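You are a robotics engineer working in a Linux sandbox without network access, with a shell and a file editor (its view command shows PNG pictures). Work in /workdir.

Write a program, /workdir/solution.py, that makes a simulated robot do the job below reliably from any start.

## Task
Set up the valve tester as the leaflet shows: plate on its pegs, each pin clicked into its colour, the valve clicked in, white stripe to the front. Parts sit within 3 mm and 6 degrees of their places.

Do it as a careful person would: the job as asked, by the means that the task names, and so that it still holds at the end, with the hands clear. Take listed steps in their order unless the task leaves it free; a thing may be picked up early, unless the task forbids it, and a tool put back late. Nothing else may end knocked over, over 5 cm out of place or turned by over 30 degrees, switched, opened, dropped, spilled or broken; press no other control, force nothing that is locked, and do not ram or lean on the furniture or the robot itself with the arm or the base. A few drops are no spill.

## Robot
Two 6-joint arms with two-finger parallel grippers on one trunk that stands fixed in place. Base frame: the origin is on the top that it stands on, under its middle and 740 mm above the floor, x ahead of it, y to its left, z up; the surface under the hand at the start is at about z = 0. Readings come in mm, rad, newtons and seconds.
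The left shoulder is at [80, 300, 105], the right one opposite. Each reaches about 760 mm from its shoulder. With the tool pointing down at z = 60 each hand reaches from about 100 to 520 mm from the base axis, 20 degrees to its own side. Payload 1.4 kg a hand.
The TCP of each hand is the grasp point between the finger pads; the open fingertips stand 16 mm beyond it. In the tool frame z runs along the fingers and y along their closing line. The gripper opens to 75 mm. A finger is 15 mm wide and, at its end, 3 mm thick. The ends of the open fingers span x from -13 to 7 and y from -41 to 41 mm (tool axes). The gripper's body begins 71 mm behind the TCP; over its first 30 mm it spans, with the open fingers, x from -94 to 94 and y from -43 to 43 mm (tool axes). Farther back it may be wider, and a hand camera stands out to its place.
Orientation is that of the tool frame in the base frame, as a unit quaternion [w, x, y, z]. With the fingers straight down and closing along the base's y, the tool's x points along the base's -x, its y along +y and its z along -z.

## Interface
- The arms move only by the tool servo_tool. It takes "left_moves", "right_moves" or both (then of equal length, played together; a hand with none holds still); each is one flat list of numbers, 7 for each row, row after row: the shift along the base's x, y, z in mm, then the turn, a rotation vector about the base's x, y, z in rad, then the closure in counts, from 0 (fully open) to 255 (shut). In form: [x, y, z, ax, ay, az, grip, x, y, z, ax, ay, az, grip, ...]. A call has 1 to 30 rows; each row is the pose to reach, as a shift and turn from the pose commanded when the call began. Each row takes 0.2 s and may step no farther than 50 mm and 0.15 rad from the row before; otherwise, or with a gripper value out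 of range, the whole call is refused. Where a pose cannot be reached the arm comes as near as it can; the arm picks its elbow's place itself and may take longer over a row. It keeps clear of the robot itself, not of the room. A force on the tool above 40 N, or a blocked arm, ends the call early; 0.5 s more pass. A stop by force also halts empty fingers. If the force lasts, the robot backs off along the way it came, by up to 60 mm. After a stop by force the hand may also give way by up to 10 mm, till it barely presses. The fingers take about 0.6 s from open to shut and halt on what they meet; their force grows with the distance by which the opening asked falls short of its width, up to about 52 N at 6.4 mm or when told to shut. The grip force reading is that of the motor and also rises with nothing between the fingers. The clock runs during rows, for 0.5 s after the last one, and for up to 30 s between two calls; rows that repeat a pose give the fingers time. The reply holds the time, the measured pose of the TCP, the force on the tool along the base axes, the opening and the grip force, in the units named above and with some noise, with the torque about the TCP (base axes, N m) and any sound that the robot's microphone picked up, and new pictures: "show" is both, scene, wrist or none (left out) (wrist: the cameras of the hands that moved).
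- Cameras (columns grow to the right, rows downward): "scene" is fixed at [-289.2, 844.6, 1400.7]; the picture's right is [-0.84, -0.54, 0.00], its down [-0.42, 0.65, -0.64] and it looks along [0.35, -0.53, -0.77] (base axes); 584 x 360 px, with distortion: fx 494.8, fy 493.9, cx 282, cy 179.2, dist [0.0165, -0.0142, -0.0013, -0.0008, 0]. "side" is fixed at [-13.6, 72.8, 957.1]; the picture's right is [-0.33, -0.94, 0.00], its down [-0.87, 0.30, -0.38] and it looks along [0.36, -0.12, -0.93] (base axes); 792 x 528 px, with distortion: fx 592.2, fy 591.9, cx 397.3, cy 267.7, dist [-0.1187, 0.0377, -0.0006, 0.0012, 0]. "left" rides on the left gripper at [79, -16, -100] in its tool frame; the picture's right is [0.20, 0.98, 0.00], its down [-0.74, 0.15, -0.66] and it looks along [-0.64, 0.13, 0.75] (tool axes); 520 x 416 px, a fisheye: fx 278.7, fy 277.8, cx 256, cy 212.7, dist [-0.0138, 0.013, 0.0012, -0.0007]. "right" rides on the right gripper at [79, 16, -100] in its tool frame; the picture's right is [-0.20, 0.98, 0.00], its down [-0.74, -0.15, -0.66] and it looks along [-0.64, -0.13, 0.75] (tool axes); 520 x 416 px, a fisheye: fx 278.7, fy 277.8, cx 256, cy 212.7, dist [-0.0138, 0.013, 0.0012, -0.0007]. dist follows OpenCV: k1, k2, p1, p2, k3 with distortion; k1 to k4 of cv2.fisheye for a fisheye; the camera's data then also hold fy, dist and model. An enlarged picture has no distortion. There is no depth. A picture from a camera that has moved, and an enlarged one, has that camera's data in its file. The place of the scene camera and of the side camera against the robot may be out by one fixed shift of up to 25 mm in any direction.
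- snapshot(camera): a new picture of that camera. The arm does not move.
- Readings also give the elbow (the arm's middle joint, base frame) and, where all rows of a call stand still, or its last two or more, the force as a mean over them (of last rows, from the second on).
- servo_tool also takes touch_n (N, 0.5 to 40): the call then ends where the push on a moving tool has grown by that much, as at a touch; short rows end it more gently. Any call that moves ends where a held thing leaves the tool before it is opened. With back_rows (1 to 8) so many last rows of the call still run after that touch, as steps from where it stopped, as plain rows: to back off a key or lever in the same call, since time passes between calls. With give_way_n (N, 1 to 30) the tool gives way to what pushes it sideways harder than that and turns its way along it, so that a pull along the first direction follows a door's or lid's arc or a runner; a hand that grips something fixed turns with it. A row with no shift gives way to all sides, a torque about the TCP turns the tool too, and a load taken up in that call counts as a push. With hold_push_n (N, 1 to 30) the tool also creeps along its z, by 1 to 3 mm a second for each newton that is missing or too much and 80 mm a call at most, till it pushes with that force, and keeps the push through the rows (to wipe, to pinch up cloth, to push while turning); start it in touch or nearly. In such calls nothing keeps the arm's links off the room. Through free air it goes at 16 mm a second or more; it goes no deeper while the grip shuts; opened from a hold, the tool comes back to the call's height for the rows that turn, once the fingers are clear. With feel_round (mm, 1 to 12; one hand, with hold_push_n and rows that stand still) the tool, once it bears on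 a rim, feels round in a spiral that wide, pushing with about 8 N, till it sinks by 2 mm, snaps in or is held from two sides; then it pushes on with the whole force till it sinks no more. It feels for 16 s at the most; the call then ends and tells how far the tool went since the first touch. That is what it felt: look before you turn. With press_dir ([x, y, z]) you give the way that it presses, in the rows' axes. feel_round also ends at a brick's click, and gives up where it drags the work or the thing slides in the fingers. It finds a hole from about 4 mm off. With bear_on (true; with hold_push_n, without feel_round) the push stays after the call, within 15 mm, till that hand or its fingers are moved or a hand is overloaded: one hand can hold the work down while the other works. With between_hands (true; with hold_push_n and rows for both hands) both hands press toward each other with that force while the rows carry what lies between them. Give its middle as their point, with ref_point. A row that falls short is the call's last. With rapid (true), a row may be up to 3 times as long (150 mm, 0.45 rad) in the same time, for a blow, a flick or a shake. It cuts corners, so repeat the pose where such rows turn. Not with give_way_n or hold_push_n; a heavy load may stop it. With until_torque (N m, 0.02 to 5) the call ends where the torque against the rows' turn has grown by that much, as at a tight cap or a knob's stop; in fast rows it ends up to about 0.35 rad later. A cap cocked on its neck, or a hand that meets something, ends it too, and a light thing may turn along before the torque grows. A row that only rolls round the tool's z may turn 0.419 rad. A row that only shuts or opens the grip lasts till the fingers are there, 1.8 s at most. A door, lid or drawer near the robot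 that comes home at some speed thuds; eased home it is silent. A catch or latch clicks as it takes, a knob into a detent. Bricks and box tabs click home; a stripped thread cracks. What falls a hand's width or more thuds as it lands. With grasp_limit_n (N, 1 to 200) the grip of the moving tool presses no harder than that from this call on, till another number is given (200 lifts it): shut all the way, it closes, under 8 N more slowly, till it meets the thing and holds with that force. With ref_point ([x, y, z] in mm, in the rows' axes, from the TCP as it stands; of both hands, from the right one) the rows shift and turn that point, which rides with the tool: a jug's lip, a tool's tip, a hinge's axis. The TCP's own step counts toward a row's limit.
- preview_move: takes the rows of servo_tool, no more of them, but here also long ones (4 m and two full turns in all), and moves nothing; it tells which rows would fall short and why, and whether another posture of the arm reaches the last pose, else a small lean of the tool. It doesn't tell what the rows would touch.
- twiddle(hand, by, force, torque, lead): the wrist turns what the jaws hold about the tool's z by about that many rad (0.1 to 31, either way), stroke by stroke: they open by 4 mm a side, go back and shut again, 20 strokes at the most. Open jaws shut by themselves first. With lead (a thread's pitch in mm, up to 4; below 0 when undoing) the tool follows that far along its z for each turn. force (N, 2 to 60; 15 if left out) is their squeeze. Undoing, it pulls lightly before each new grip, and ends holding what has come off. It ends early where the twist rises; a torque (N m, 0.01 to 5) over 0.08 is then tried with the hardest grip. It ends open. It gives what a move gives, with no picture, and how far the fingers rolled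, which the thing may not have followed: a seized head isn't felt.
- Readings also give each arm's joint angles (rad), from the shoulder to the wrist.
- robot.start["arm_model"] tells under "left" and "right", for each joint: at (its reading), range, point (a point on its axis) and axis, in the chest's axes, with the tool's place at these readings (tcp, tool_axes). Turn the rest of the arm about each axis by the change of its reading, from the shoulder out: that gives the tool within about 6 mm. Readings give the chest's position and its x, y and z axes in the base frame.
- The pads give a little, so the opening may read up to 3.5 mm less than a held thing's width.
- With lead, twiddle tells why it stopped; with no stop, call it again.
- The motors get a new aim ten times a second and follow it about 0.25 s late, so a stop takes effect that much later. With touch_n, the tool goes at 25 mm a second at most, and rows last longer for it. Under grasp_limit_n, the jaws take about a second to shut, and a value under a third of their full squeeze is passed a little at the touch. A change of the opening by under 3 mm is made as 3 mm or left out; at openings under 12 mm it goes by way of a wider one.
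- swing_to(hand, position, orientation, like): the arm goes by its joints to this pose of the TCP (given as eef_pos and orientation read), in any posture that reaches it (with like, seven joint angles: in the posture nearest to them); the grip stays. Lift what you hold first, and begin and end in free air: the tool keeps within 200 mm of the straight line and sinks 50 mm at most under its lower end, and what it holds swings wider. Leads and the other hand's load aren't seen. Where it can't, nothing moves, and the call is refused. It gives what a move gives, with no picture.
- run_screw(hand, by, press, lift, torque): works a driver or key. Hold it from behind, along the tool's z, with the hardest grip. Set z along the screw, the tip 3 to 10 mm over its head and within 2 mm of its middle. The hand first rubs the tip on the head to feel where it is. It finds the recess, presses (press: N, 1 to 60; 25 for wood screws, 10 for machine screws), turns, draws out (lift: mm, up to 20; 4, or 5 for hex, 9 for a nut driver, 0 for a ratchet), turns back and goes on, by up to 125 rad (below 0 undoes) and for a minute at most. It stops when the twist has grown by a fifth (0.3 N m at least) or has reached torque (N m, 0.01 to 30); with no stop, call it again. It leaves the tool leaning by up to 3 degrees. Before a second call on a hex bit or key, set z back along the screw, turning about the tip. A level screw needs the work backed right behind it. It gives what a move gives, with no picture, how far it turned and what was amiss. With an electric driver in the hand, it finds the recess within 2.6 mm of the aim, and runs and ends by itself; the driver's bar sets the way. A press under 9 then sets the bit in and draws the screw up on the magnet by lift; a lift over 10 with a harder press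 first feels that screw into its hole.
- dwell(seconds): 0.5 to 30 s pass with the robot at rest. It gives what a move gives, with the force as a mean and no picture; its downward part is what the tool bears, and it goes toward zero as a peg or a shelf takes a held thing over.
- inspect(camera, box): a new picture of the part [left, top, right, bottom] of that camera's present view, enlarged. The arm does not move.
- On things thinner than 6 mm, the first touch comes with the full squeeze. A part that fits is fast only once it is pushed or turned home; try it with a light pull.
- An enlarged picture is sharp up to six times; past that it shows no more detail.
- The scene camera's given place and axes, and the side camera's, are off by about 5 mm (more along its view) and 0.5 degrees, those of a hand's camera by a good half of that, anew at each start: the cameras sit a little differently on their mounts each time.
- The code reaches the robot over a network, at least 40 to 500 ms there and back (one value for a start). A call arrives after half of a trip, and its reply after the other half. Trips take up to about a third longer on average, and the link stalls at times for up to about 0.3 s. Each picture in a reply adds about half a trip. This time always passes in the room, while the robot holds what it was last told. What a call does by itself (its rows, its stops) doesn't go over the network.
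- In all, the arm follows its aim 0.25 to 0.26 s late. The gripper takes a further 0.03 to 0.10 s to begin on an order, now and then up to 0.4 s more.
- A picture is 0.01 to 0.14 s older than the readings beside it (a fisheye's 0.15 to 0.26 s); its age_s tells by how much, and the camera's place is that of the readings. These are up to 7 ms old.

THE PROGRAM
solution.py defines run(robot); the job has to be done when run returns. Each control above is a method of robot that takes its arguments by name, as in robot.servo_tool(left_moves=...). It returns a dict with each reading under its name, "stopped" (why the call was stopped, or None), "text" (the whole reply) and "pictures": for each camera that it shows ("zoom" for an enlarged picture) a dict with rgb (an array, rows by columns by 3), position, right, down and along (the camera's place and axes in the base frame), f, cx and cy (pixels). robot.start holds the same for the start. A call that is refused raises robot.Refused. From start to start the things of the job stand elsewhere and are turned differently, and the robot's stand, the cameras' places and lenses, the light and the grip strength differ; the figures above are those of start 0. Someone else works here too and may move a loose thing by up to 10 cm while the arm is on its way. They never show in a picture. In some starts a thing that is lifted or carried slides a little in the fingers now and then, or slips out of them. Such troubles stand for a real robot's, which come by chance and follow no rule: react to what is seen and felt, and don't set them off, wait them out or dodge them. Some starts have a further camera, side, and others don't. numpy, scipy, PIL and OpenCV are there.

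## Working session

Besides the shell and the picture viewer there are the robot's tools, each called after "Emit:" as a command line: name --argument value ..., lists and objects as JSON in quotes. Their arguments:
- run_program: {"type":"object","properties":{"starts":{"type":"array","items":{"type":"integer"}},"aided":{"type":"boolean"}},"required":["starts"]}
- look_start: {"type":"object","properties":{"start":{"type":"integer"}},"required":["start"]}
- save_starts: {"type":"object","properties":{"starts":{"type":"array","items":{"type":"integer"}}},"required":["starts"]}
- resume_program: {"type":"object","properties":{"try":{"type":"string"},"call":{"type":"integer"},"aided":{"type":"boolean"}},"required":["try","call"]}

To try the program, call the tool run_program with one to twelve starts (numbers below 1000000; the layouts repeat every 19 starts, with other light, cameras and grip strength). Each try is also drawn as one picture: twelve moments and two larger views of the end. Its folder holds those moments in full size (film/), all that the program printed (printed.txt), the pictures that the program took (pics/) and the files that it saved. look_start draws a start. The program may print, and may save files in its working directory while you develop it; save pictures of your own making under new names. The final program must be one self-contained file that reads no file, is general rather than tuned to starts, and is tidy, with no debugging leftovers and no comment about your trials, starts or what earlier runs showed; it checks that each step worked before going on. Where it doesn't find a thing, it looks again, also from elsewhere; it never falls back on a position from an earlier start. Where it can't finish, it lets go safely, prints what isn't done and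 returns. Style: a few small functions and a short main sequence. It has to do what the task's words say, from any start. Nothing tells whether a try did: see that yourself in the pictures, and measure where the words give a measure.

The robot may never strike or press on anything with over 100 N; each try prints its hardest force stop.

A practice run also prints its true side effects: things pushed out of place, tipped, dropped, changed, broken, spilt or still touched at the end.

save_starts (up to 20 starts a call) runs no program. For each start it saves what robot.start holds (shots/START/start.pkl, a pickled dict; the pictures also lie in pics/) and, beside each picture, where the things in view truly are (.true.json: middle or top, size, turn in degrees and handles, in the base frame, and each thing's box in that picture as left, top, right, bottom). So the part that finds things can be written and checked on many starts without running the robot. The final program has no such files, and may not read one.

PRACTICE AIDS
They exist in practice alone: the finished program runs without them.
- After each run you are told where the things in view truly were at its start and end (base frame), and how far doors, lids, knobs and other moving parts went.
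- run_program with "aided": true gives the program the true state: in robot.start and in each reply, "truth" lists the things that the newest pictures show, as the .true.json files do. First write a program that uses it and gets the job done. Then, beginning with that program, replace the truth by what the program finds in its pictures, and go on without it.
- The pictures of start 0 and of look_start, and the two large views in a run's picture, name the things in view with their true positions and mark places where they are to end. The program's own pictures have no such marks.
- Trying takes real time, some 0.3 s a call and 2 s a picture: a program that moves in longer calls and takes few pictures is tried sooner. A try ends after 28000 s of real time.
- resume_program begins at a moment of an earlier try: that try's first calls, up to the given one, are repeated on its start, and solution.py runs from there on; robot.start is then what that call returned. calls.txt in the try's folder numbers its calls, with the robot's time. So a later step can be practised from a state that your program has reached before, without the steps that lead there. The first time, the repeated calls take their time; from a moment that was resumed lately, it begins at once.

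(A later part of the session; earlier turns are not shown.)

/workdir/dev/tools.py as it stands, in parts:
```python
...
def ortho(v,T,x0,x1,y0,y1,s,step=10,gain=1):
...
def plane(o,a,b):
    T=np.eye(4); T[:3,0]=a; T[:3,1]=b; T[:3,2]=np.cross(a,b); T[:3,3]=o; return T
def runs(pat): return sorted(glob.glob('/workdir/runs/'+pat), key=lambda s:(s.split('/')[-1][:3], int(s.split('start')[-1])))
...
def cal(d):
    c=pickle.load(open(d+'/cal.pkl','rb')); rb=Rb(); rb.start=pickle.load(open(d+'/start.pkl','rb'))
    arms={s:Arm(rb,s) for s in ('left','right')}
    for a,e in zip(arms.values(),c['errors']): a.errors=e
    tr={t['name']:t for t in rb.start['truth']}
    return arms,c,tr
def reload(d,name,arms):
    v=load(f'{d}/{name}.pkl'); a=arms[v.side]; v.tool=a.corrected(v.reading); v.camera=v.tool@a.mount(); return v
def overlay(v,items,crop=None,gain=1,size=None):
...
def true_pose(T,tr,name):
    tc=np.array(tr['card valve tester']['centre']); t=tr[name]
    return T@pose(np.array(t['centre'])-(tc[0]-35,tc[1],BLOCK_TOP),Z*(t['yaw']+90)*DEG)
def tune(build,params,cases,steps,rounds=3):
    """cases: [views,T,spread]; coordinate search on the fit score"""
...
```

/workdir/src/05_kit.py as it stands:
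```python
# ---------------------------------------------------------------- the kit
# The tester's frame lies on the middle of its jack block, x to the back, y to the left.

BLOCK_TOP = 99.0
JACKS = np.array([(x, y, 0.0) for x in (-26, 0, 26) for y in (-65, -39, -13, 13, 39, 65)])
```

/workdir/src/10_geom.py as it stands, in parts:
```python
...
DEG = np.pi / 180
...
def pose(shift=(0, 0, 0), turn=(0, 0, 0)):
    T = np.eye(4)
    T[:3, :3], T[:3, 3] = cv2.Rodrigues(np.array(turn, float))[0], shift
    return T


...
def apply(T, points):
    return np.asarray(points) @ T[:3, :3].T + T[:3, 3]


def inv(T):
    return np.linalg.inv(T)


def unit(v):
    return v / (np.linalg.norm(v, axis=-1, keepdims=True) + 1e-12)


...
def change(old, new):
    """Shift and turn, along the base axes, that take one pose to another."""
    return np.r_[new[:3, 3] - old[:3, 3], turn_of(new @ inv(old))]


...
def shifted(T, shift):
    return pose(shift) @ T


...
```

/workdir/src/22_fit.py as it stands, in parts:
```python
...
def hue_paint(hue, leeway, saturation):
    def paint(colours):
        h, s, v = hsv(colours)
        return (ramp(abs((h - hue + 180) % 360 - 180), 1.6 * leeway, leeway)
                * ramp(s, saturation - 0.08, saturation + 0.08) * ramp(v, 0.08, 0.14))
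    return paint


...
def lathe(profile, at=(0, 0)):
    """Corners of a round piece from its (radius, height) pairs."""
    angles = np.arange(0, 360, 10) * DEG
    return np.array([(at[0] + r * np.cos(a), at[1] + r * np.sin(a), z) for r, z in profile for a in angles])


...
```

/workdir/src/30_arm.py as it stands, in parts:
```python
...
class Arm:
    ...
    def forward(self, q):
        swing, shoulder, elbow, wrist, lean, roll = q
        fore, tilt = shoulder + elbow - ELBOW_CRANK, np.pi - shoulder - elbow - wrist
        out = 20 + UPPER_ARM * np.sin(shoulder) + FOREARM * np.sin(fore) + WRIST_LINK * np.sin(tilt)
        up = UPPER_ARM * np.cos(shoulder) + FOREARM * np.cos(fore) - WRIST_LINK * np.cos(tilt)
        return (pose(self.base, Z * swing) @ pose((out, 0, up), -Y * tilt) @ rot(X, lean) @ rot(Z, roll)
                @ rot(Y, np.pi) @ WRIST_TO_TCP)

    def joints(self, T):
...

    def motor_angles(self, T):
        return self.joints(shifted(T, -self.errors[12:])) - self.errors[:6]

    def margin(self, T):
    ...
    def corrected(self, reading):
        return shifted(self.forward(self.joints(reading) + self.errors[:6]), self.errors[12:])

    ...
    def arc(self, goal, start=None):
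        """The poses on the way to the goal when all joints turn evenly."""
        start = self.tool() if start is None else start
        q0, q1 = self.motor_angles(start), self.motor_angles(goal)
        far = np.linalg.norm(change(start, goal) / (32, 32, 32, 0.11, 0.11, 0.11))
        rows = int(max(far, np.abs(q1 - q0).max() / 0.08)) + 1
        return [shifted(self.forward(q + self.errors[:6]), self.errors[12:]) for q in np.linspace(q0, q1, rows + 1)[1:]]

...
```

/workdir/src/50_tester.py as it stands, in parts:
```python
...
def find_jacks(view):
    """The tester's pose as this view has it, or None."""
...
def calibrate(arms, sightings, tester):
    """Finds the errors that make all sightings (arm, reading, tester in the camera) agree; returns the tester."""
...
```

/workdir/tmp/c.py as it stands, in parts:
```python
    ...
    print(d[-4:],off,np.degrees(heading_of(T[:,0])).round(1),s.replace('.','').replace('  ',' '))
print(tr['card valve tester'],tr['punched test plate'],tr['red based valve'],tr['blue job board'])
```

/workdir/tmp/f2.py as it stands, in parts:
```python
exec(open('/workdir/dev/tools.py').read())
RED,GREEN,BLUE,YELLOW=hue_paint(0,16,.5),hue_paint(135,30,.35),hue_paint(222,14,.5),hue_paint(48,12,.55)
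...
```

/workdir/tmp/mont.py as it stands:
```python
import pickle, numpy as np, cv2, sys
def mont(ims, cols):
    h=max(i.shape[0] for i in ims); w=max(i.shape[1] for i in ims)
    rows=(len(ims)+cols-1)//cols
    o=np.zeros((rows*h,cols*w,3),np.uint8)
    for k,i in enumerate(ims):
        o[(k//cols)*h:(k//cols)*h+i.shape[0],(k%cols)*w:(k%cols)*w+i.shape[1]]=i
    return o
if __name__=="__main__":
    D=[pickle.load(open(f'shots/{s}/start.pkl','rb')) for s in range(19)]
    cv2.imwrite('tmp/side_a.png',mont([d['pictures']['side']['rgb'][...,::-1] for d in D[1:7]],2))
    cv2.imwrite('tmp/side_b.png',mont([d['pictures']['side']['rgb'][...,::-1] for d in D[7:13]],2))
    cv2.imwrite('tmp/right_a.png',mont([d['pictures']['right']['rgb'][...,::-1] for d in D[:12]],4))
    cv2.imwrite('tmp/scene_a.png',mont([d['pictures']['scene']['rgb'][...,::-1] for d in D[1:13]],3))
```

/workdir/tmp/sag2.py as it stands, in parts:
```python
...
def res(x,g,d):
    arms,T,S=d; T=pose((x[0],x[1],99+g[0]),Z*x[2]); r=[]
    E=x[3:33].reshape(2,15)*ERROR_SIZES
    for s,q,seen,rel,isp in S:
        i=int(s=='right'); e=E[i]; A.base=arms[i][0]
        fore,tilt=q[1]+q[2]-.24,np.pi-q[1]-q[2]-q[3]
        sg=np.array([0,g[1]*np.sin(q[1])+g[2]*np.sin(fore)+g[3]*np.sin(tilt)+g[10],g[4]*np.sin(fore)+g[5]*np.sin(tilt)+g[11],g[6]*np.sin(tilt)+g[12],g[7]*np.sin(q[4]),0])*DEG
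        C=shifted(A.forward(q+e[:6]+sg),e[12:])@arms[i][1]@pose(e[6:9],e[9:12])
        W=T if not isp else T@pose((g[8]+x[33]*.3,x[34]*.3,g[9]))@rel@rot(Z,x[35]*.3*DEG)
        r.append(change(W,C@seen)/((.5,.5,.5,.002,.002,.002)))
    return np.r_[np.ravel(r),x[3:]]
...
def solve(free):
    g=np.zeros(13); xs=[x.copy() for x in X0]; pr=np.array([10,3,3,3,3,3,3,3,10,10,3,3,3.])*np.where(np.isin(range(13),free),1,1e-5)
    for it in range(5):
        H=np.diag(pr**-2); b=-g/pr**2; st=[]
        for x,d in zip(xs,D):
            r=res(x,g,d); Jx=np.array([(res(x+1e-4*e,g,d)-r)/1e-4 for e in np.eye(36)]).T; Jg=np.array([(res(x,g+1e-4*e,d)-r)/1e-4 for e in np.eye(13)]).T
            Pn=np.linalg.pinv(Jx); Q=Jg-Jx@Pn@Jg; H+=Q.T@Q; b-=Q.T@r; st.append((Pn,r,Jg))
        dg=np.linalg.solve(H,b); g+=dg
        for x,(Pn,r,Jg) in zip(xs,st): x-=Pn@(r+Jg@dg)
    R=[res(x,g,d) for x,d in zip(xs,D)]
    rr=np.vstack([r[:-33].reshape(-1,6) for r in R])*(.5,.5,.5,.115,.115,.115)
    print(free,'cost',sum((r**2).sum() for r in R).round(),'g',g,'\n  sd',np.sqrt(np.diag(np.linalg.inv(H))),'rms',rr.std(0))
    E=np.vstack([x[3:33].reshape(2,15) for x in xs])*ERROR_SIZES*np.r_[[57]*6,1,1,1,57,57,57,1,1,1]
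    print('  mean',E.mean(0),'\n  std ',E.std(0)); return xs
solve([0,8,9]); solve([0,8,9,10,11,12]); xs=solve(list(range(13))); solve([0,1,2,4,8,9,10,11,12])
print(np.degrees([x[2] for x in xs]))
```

View /workdir/tmp/a.png

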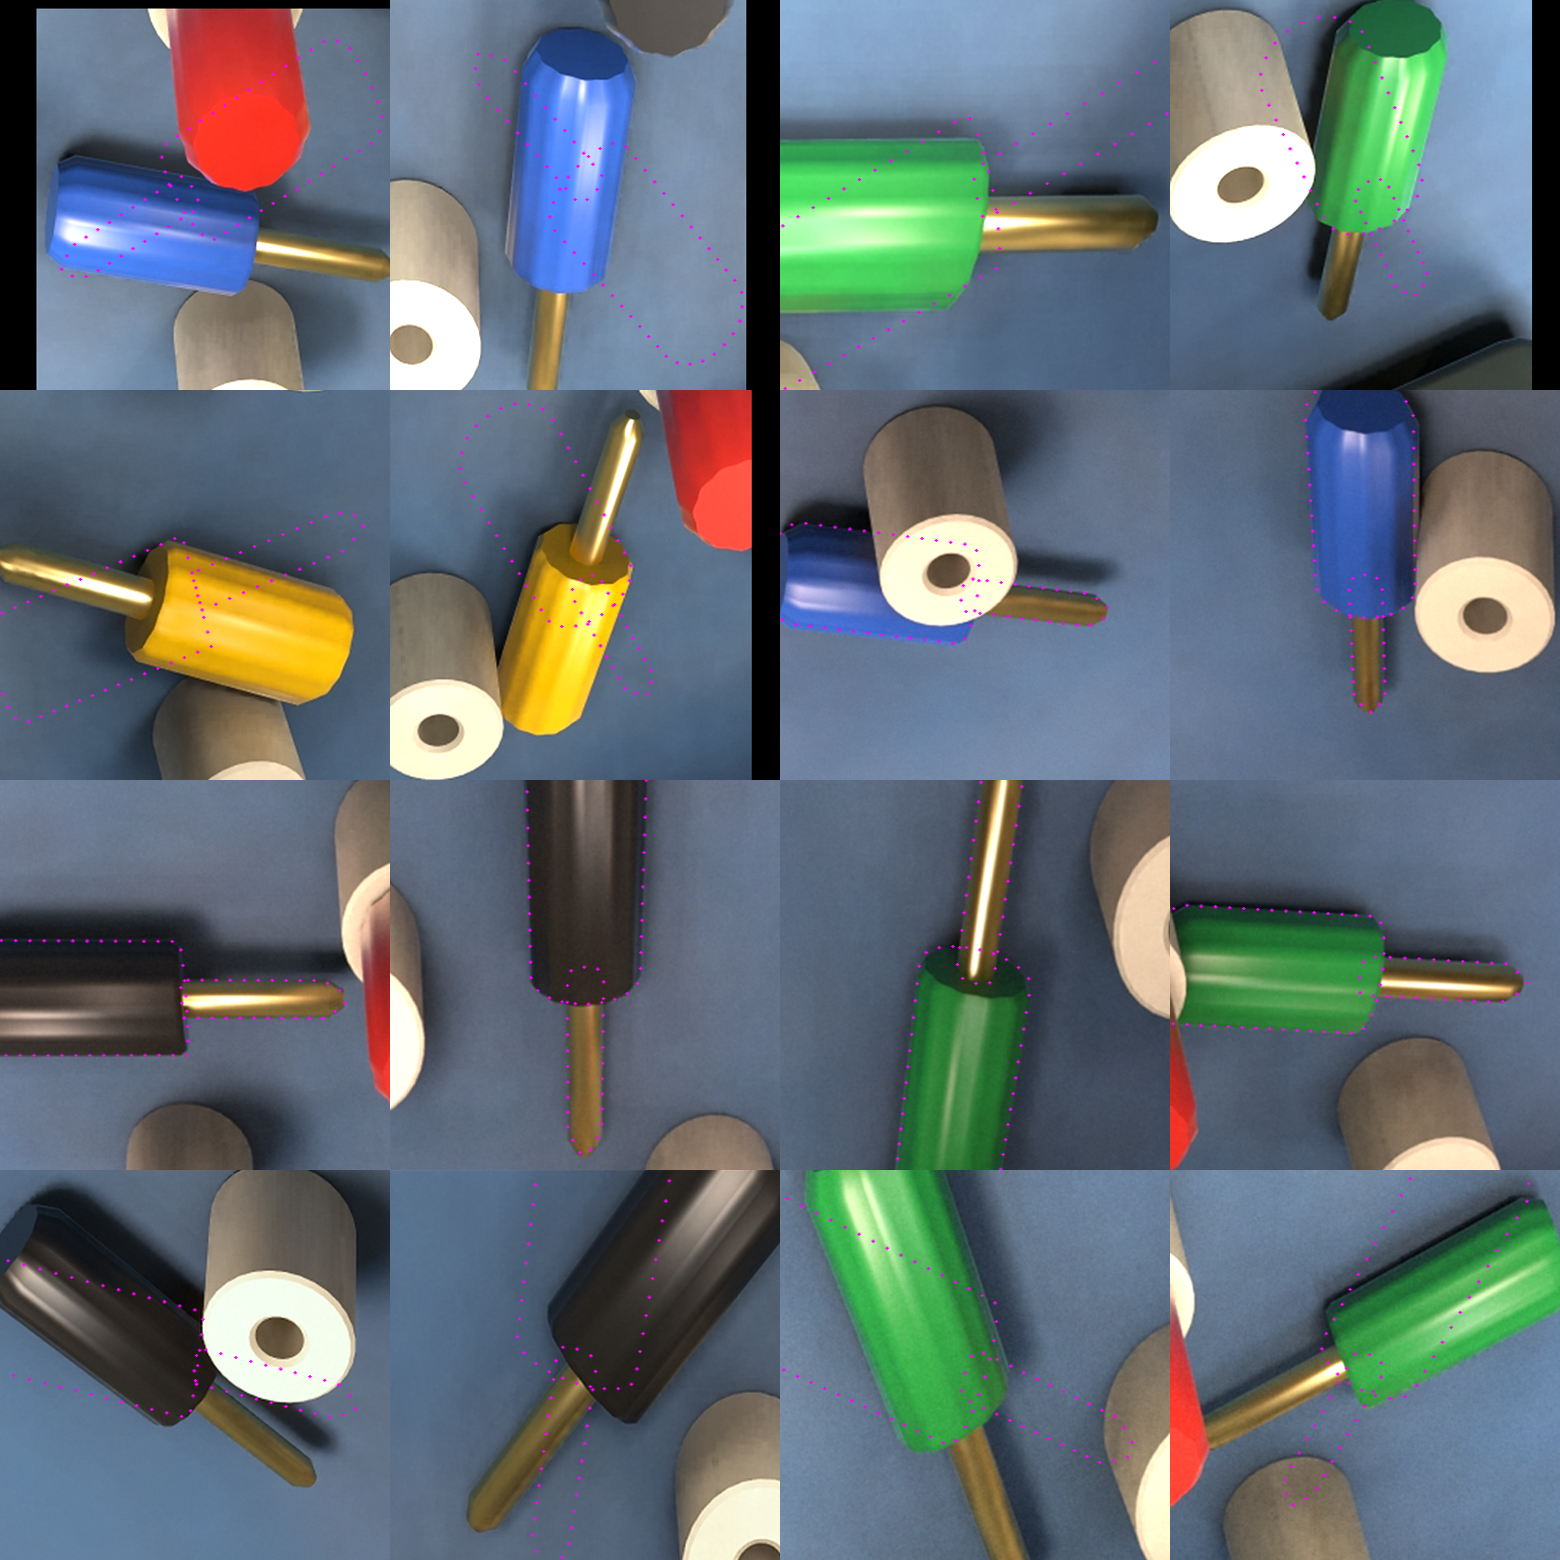

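```bash
cd /workdir && cat > tmp/f3.py <<'E'
exec(open('/workdir/dev/tools.py').read())
RED=hue_paint(0,16,.5)
BASE=[(lathe([(15.7,0),(15.7,18)]),RED),(lathe([(17,-20),(17,0)]),pale)]
ims=[]
for d in runs('008*')[:4:3]:
    arms,c,tr=cal(d); T=c['T']
    p=true_pose(T,tr,'red based valve'); p[2,3]=32
    vs=[reload(d,n,arms) for n in('valveA_0','valveB_0')]
    q,sc=fit(BASE,vs,p,(4,4,3,.0,.0,0),8); print(change(p,q),sc)
    for v in vs:
        q1,sc=fit(BASE,[v],q,(1,1,1,.0,.0,0),3)
        s=unit((v.camera[:3,3]-q1[:3,3])*(1,1,0)); 
        ims.append(ortho(v,plane(q1[:3,3],np.cross(Z,s),-Z),-28,28,-100,28,6,5,1.3)); print(np.degrees(np.arctan2(v.camera[2,3]-q1[2,3]-np.array([0,50,90]),np.linalg.norm((v.camera[:3,3]-q1[:3,3])[:2]))))
cv2.imwrite('tmp/a.png',mont(ims,4))
PEG=lambda p:[(lathe([(p['r'],0),(p['r'],p['h']-p['c']),(p['rt'],p['h'])]),None)]
SOCK=lambda p:[(lathe([(p['r'],p['z0']),(p['r'],-p['c']),(p['r']-p['c'],0)]),None),(lathe([(p['hole'],0)]),dark)]+[(lathe([(p['cr'],0)],(p['R']*np.cos(a),p['R']*np.sin(a))),dark) for a in (np.arange(8)+.5)*np.pi/4]
ps=dict(r=17,z0=-17,c=1,hole=4.2,cr=1.5,R=8.7)
JK=[(lathe([(4.25,0)],j[:2]),None) for j in JACKS]
cases=[];ims=[]
for d in runs('008*'):
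    if not os.path.exists(d+'/cal.pkl'): continue
    arms,c,tr=cal(d); T=c['T']; vs=[]
    for s in('left','right'):
        if not os.path.exists(f'{d}/sock_{s}.pkl'): continue
        v=reload(d,f'sock_{s}',arms); w=reload(d,f'cal_{s}3_0',arms); t=find_jacks(w); v.camera=T@inv(t)@v.camera; vs.append(v)
        if len(ims)<4:
            g=reload(d,f'peg_{s}',arms); g.camera=T@inv(t)@g.camera; o=apply(T,(30,85 if s=='left' else -85,0)); e=unit((g.camera[:3,3]-o)*(1,1,0))
            ims.append(ortho(g,plane(o,np.cross(Z,e),-Z),-8,8,-14,4,24,2,2))
    if len(vs)<2: continue
    q,sc=fit(SOCK(ps),vs,T@pose((85,-78,0)),(3,3,3,0,0,0),6); print((inv(T)@q)[:3,3],sc)
    cases+=[[[v],q,(1,1,1,.0,.0,0)] for v in vs[1:]]
cv2.imwrite('tmp/b.png',mont(ims+[overlay(v,[(SOCK(ps),q)],(q[:3,3],26),size=430) for v in vs],3))
tune(SOCK,ps,cases[:5],dict(r=.2,z0=.6,c=.3,hole=.1,cr=.1,R=.1),3)
E
python3 tmp/f3.py
```

```text
[ 1.47 -1.83 -1.36 -0.    0.    0.  ] 0.1868466876504053
[44.44 35.34 26.19]
[43.52 34.49 25.49]
[-1.54 -3.25  1.18 -0.   -0.    0.  ] 0.15790327914941973
[41.49 32.49 23.69]
[40.17 31.2  22.54]
[ 88.05 -77.81  -0.82] 0.5494701863520395
[ 87.35 -77.14  -0.56] 0.6890758685669615
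[ 87.9  -77.89  -0.84] 0.5486162293184204
[ 87.85 -77.87  -0.88] 0.5140564824666982
[ 87.93 -77.78  -0.76] 0.6968649256711282
[ 87.96 -77.81  -0.84] 0.6192128489434124
[ 87.91 -77.94  -0.86] 0.7234588354673359
[ 88.01 -77.76  -0.81] 0.6898379520888059
[ 84.3  -79.86   1.04] 0.4082347346579302
[ 88.01 -77.82  -0.88] 0.5823975578471223
{'r': 17.1, 'z0': -16.15, 'c': 1.02, 'hole': 4.19, 'cr': 1.56, 'R': 8.76} 0.755
{'r': 17.11, 'z0': -15.48, 'c': 0.99, 'hole': 4.2, 'cr': 1.57, 'R': 8.78} 0.778
{'r': 17.05, 'z0': -15.36, 'c': 0.94, 'hole': 4.19, 'cr': 1.56, 'R': 8.77} 0.796
```

View /workdir/tmp/a.png

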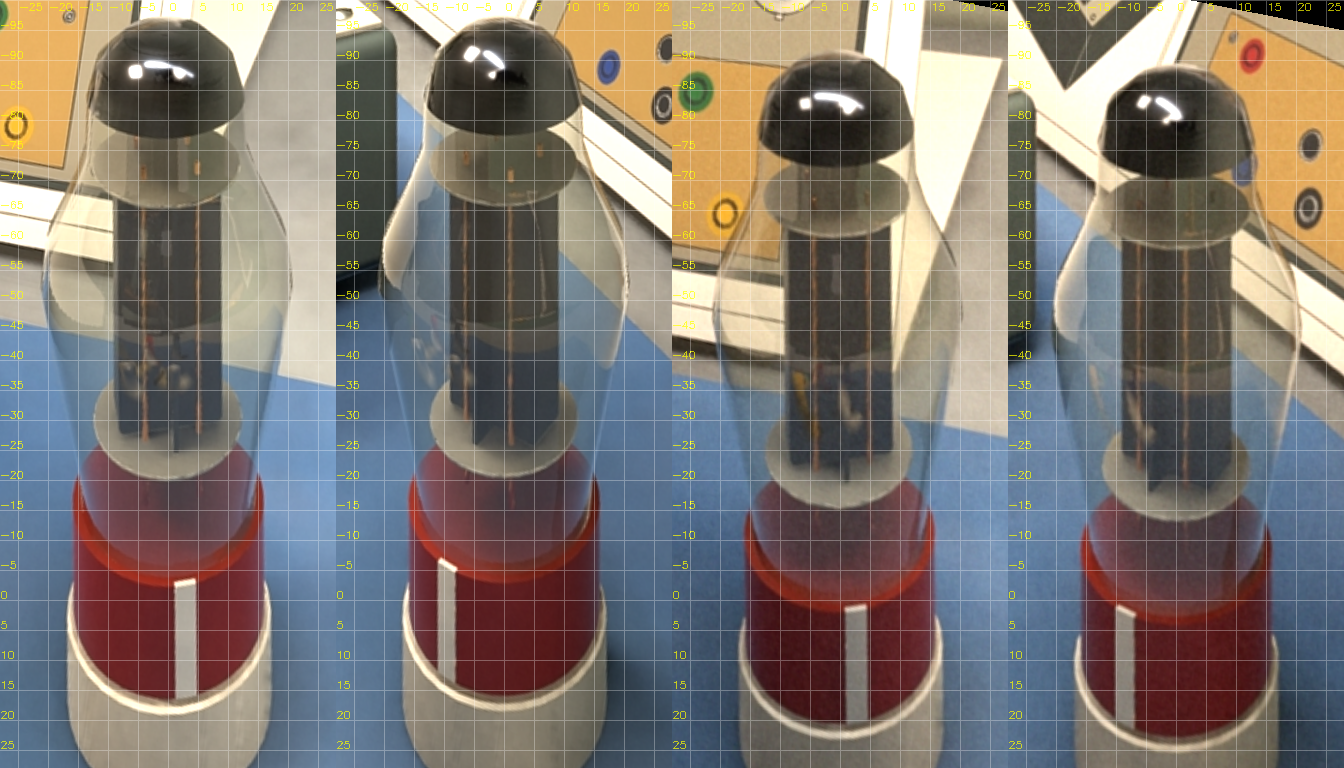

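View /workdir/tmp/b.png

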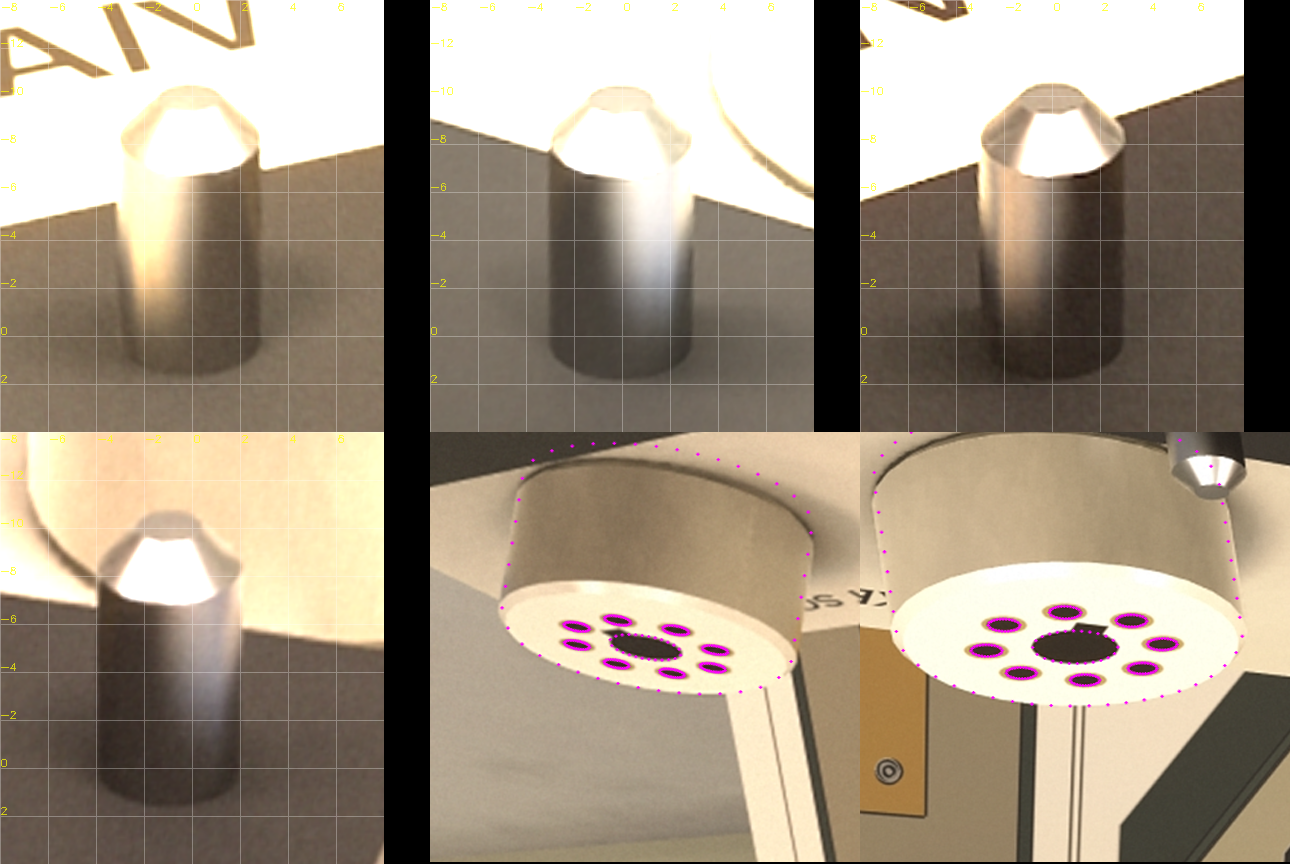

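```bash
cd /workdir && cat > tmp/sag3.py <<'E'
src=open('tmp/sag2.py').read().split('solve([0,8,9]);')[0]
src=src.replace("g=np.zeros(13);","g=np.zeros(13);").replace("99+g[0]","95+g[0]").replace("g[9]))","4+g[9]))").replace("g[8]+x[33]","g[8]+x[33]")
exec(src)
solve([8]); solve([1,3,5,6,8,10,11,12]); solve([1,2,3,4,5,6,7,8,10,11,12]); solve([1,6,8,10,11,12])
E
python3 tmp/sag3.py
```

```text
[8] cost 2639.0 g [ 0.    0.    0.    0.    0.    0.    0.   -0.   -8.84 -0.    0.    0.    0.  ] 
  sd [0.   0.   0.   0.   0.   0.   0.   0.   0.31 0.   0.   0.   0.  ] rms [0.61 0.61 0.88 0.22 0.18 0.16]
  mean [ 0.46  0.07  0.32  0.92 -0.06 -1.07  1.07  0.78 -0.16  0.   -0.14 -0.09 -0.   -0.   -0.49] 
  std  [0.88 0.28 0.33 1.82 1.48 2.28 1.19 1.77 3.48 0.19 0.14 0.14 0.55 2.09 0.37]
[1, 3, 5, 6, 8, 10, 11, 12] cost 1754.0 g [ 0.    1.05 -0.    1.14 -0.   -0.12  0.58 -0.   -7.05 -0.   -0.89  0.81  0.61] 
  sd [0.   0.04 0.   0.13 0.   0.16 0.11 0.   0.32 0.   0.2  0.23 0.6 ] rms [0.49 0.49 0.69 0.18 0.12 0.16]
  mean [ 0.41 -0.    0.    0.03 -0.11 -0.99  0.75  0.56  0.35  0.07 -0.06 -0.02 -0.    0.   -0.15] 
  std  [0.89 0.32 0.33 1.79 1.45 2.27 1.3  1.73 3.41 0.18 0.22 0.22 0.53 2.24 0.29]
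[1, 2, 3, 4, 5, 6, 7, 8, 10, 11, 12] cost 1723.0 g [ 0.    1.   -2.1   0.91  1.59  0.04  0.74 -0.3  -7.01 -0.    1.25 -1.15  0.96] 
  sd [0.   0.04 0.57 0.15 0.51 0.17 0.12 0.07 0.32 0.   0.6  0.66 0.61] rms [0.47 0.52 0.66 0.18 0.12 0.16]
  mean [ 0.4   0.   -0.    0.04 -0.11 -1.    0.75 -0.72  1.17 -0.05 -0.06 -0.01 -0.    0.   -0.19] 
  std  [0.89 0.33 0.35 1.78 1.44 2.26 1.29 1.76 3.41 0.19 0.21 0.21 0.53 2.26 0.29]
[1, 6, 8, 10, 11, 12] cost 1985.0 g [-0.    0.82 -0.    0.    0.    0.    1.11 -0.   -7.38 -0.   -0.43  0.61  0.58] 
  sd [0.   0.04 0.   0.   0.   0.   0.05 0.   0.32 0.   0.19 0.2  0.6 ] rms [0.54 0.61 0.74 0.19 0.12 0.16]
  mean [ 0.35 -0.    0.    0.02 -0.09 -1.01  0.94 -0.49  0.6   0.04 -0.09 -0.04  0.   -0.    0.18] 
  std  [0.89 0.32 0.32 1.76 1.46 2.26 1.18 1.73 3.42 0.18 0.2  0.2  0.52 2.7  0.31]
```

```bash
cd /workdir && cat > tmp/f4.py <<'E'
exec(open('/workdir/dev/tools.py').read())
RED=hue_paint(0,18,.45)
def V(p):
    dome=[(p['rd']*np.cos(a),p['zd']+p['hd']*np.sin(a)) for a in np.linspace(0,1.5,6)]
    return [(lathe([(p['rb'],0),(p['rb'],p['zb'])]),RED),(lathe([(p['rh'],-20),(p['rh'],0)]),pale),(lathe(dome),dark),
      (np.array([(-p['rs'],y,z) for y in(-p['w'],p['w']) for z in(0,p['zs'])]),pale),(lathe([(14,p['zb']),(p['rg'],p['zg']),(p['rg'],p['zg']+p['dg']),(13.5,p['zn'])]),None)]
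p0=dict(rb=15.7,zb=20,rh=17,rd=13.3,zd=81,hd=10,rs=16,w=1.7,zs=20,rg=20.5,zg=50,dg=7,zn=74)
ims=[];cases=[]
for d in runs('008*'):
    if not os.path.exists(d+'/cal.pkl'): continue
    arms,c,tr=cal(d); T=c['T']
    p=true_pose(T,tr,'red based valve'); p[2,3]=33
    vs=[reload(d,n,arms) for n in('valveA_0','valveB_0')]
    q,sc=fit(V(p0),vs,p,(4,4,3,.01,.01,.1),9); print(d[-4:],change(p,q)*[1,1,1,57,57,57],round(sc,2))
    for v in vs:
        q1,sc=fit(V(p0),[v],q,(1,1,1,.01,.01,.02),3); cases.append([[v],q1,(1,1,1,.01,.01,.01)])
p1=tune(V,p0,cases[:16:2]+cases[1:8:2],dict(rb=.2,zb=.8,rh=.2,rd=.3,zd=1,hd=1,rs=.3,w=.15,zs=.6,rg=.3,zg=1.5,dg=1.5,zn=1.5),4)
print([c[1][2,3].round(1) for c in cases[:16:2]])
cv2.imwrite('tmp/a.png',mont([overlay(c[0][0],[(V(p1),c[1])],(apply(c[1],(0,0,35)),62),size=700) for c in cases[0:6:3]],2))
E
python3 tmp/f4.py
```

```text
art1 [ 1.57 -1.75  0.46 -0.21 -0.03 -0.11] 0.23
art2 [ 0.49 -6.64 -0.73 -0.48 -0.14 -0.09] 0.23
art3 [ 0.88 -2.36 -2.19 -0.12 -0.21 -0.15] 0.19
art4 [-1.53 -3.15 -3.09 -0.11 -0.22  0.02] 0.23
rt25 [ 3.61 -0.84 -0.87 -0.2   0.06  0.01] 0.26
rt26 [ 2.21 -1.08 -0.36 -0.08  0.03 -0.09] 0.23
rt28 [ 3.69 -1.28 -0.75 -0.13  0.09 -0.22] 0.24
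rt48 [ 0.75 -2.73 -2.29 -0.29 -0.11 -0.02] 0.25
rt51 [-0.34 -2.33 -2.71 -0.31 -0.17 -0.06] 0.21
rt52 [ 3.53 -1.28  0.25 -0.06 -0.12  0.04] 0.24
rt72 [ 2.99 -1.34 -0.24 -0.15 -0.07 -0.03] 0.24
{'rb': 15.71, 'zb': 18.83, 'rh': 16.91, 'rd': 13.05, 'zd': 81.6, 'hd': 10.97, 'rs': 16.02, 'w': 1.72, 'zs': 19.36, 'rg': 20.35, 'zg': 48.61, 'dg': 6.95, 'zn': 71.75} 0.277
{'rb': 15.73, 'zb': 18.86, 'rh': 16.9, 'rd': 13.16, 'zd': 81.59, 'hd': 11.1, 'rs': 16.07, 'w': 1.72, 'zs': 18.7, 'rg': 20.24, 'zg': 49.2, 'dg': 8.38, 'zn': 71.91} 0.29
{'rb': 15.71, 'zb': 18.89, 'rh': 16.92, 'rd': 13.09, 'zd': 81.46, 'hd': 11.1, 'rs': 16.06, 'w': 1.72, 'zs': 18.32, 'rg': 20.27, 'zg': 49.29, 'dg': 8.39, 'zn': 71.81} 0.294
{'rb': 15.71, 'zb': 18.91, 'rh': 16.91, 'rd': 13.11, 'zd': 81.64, 'hd': 11.12, 'rs': 16.0, 'w': 1.73, 'zs': 18.21, 'rg': 20.33, 'zg': 49.37, 'dg': 8.3, 'zn': 71.85} 0.301
[np.float64(33.6), np.float64(33.4), np.float64(31.9), np.float64(30.3), np.float64(32.7), np.float64(32.7), np.float64(30.7), np.float64(29.4)]
```

View /workdir/tmp/a.png

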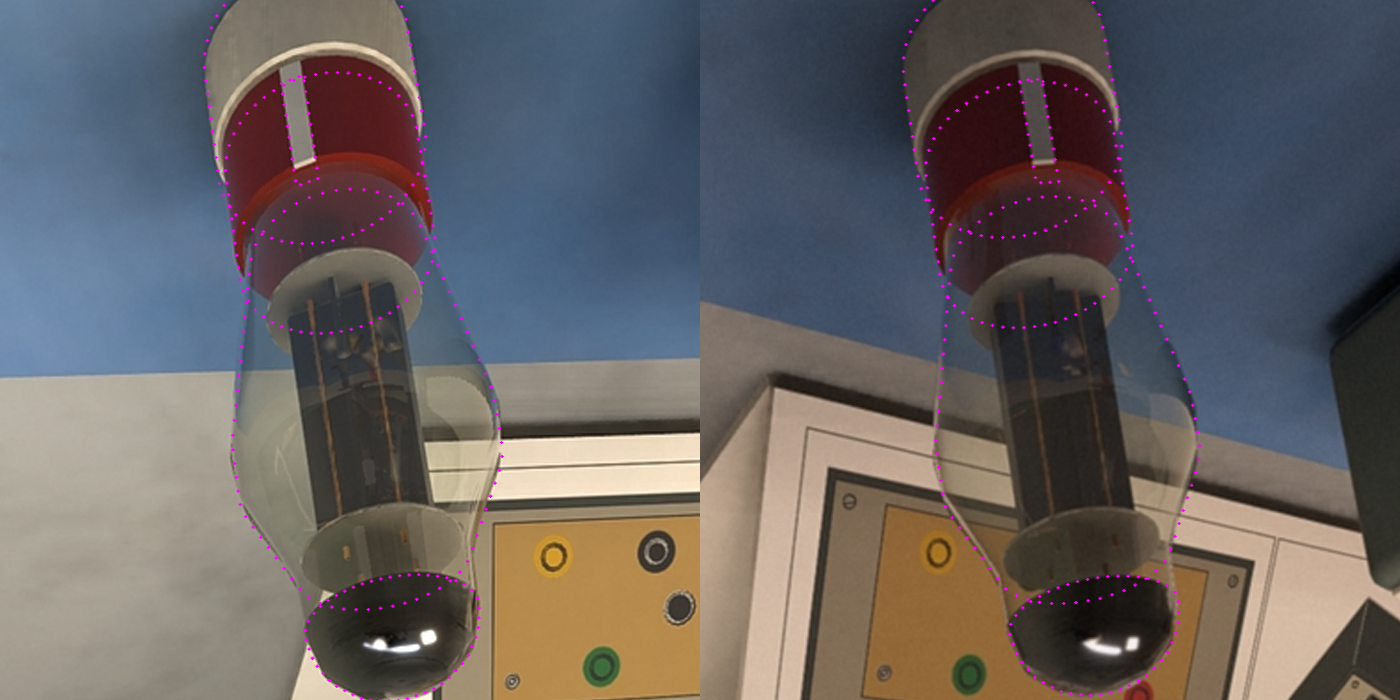

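```bash
cd /workdir && python3 - <<'E'
import re
s=open('src/30_arm.py').read()
s=s.replace('''    def motor_angles(self, T):
        return self.joints(shifted(T, -self.errors[12:])) - self.errors[:6]
''','''    def slack(self, q):
        """What the joints stand off their readings: wrong zeros, and the sag under the arm's weight."""
        upper, hand = np.sin(q[1]), np.sin(q[1] + q[2] + q[3])
        return self.errors[:6] + np.array([0, 1.05 * upper + 1.1 * hand - 0.9, 0.8, 0.6 * hand + 0.6, 0, 0]) * DEG

    def true_pose(self, q):
        return shifted(self.forward(q + self.slack(q)), self.errors[12:])

    def motor_angles(self, T):
        q = self.joints(shifted(T, -self.errors[12:]))
        return q - self.slack(q - self.slack(q))
''')
s=s.replace("return shifted(self.forward(self.joints(reading) + self.errors[:6]), self.errors[12:])","return self.true_pose(self.joints(reading))")
s=s.replace("[shifted(self.forward(q + self.errors[:6]), self.errors[12:]) for q in","[self.true_pose(q) for q in")
open('src/30_arm.py','w').write(s)
E
sed -i 's/^BLOCK_TOP = 99.0/BLOCK_TOP = 95.0/' src/05_kit.py
cat > tmp/recal.py <<'E'
exec(open('/workdir/dev/tools.py').read())
for d in runs('008*'):
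    if not os.path.exists(d+'/cal.pkl'): continue
    arms,c,tr=cal(d); c['T']=calibrate(list(arms.values()),[(arms[s],r,t) for s,r,t in c['sight']],c['T']); c['errors']=[a.errors for a in arms.values()]
    pickle.dump(c,open(d+'/cal.pkl','wb'))
E
python3 tmp/recal.py
cat > tmp/f5.py <<'E'
exec(open('/workdir/dev/tools.py').read())
def F(p,w):
    return [(np.array([(x,s*(w/2+y+p['gap']),z) for x,y,z in [(6,0,16),(6,p['t0'],16),(p['xa'],0,16),(p['xa'],p['t0'],16),(6,0,-6),(6,p['t1'],-6),(p['xb'],0,-6),(p['xb'],p['t1'],-6)]]),dark) for s in(-1,1)]
p0=dict(gap=0,t0=3,t1=6.5,xa=-6,xb=-30)
cases=[];ims=[]
for d in runs('008*'):
    if not os.path.exists(d+'/cal.pkl'): continue
    arms,c,tr=cal(d)
    for s in arms:
        v=reload(d,'fing_'+s,arms); q,sc=fit(F(p0,v.width),[v],v.tool,(3,3,3,0,0,0),6)
        print(d[-4:],s,v.width,(inv(v.tool)@q)[:3,3],round(sc,2)); cases.append([[v],q,(1,1,1,0,0,0),v.width])
cv2.imwrite('tmp/a.png',mont([overlay(c[0][0],[(F(p0,75),c[1])],(apply(c[1],(0,0,5)),52),size=700,gain=1.7) for c in cases[2:6]],2))
E
python3 tmp/f5.py
```

```text
art1 left 75.0 [ 0.58 -1.08 -0.95] 0.2
art1 right 75.0 [ 0.85  0.9  -0.46] 0.23
art2 left 75.1 [-0.05  0.58  0.04] 0.21
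art2 right 75.1 [ 0.95  0.18 -1.42] 0.26
art3 left 74.9 [ 1.53  0.39 -0.58] 0.25
art3 right 74.9 [ 0.84 -0.78 -0.31] 0.24
art4 left 74.9 [ 0.8   0.32 -0.81] 0.21
art4 right 74.9 [ 1.62 -0.87 -1.45] 0.22
rt25 left 75.1 [ 0.87 -0.29 -0.69] 0.24
rt25 right 75.1 [-0.75 -0.35 -1.39] 0.23
rt26 left 75.0 [ 0.98  0.44 -0.94] 0.23
rt26 right 75.0 [ 0.31 -0.87 -0.67] 0.26
rt28 left 75.0 [-0.03 -2.87 -2.93] 0.21
rt28 right 75.0 [ 0.97  0.37 -2.26] 0.24
rt48 left 75.1 [-0.48 -1.18 -1.22] 0.24
rt48 right 75.1 [-0.67  0.98 -0.2 ] 0.27
rt51 left 75.0 [ 0.89 -0.1  -0.69] 0.25
rt51 right 75.0 [ 0.12 -0.3  -0.21] 0.27
rt52 left 74.9 [ 0.52 -0.25 -1.03] 0.24
rt52 right 74.9 [-0.23 -0.23 -0.48] 0.26
rt72 left 74.9 [ 1.15 -0.31 -2.17] 0.25
rt72 right 74.9 [ 0.2  -0.32 -0.46] 0.24
```

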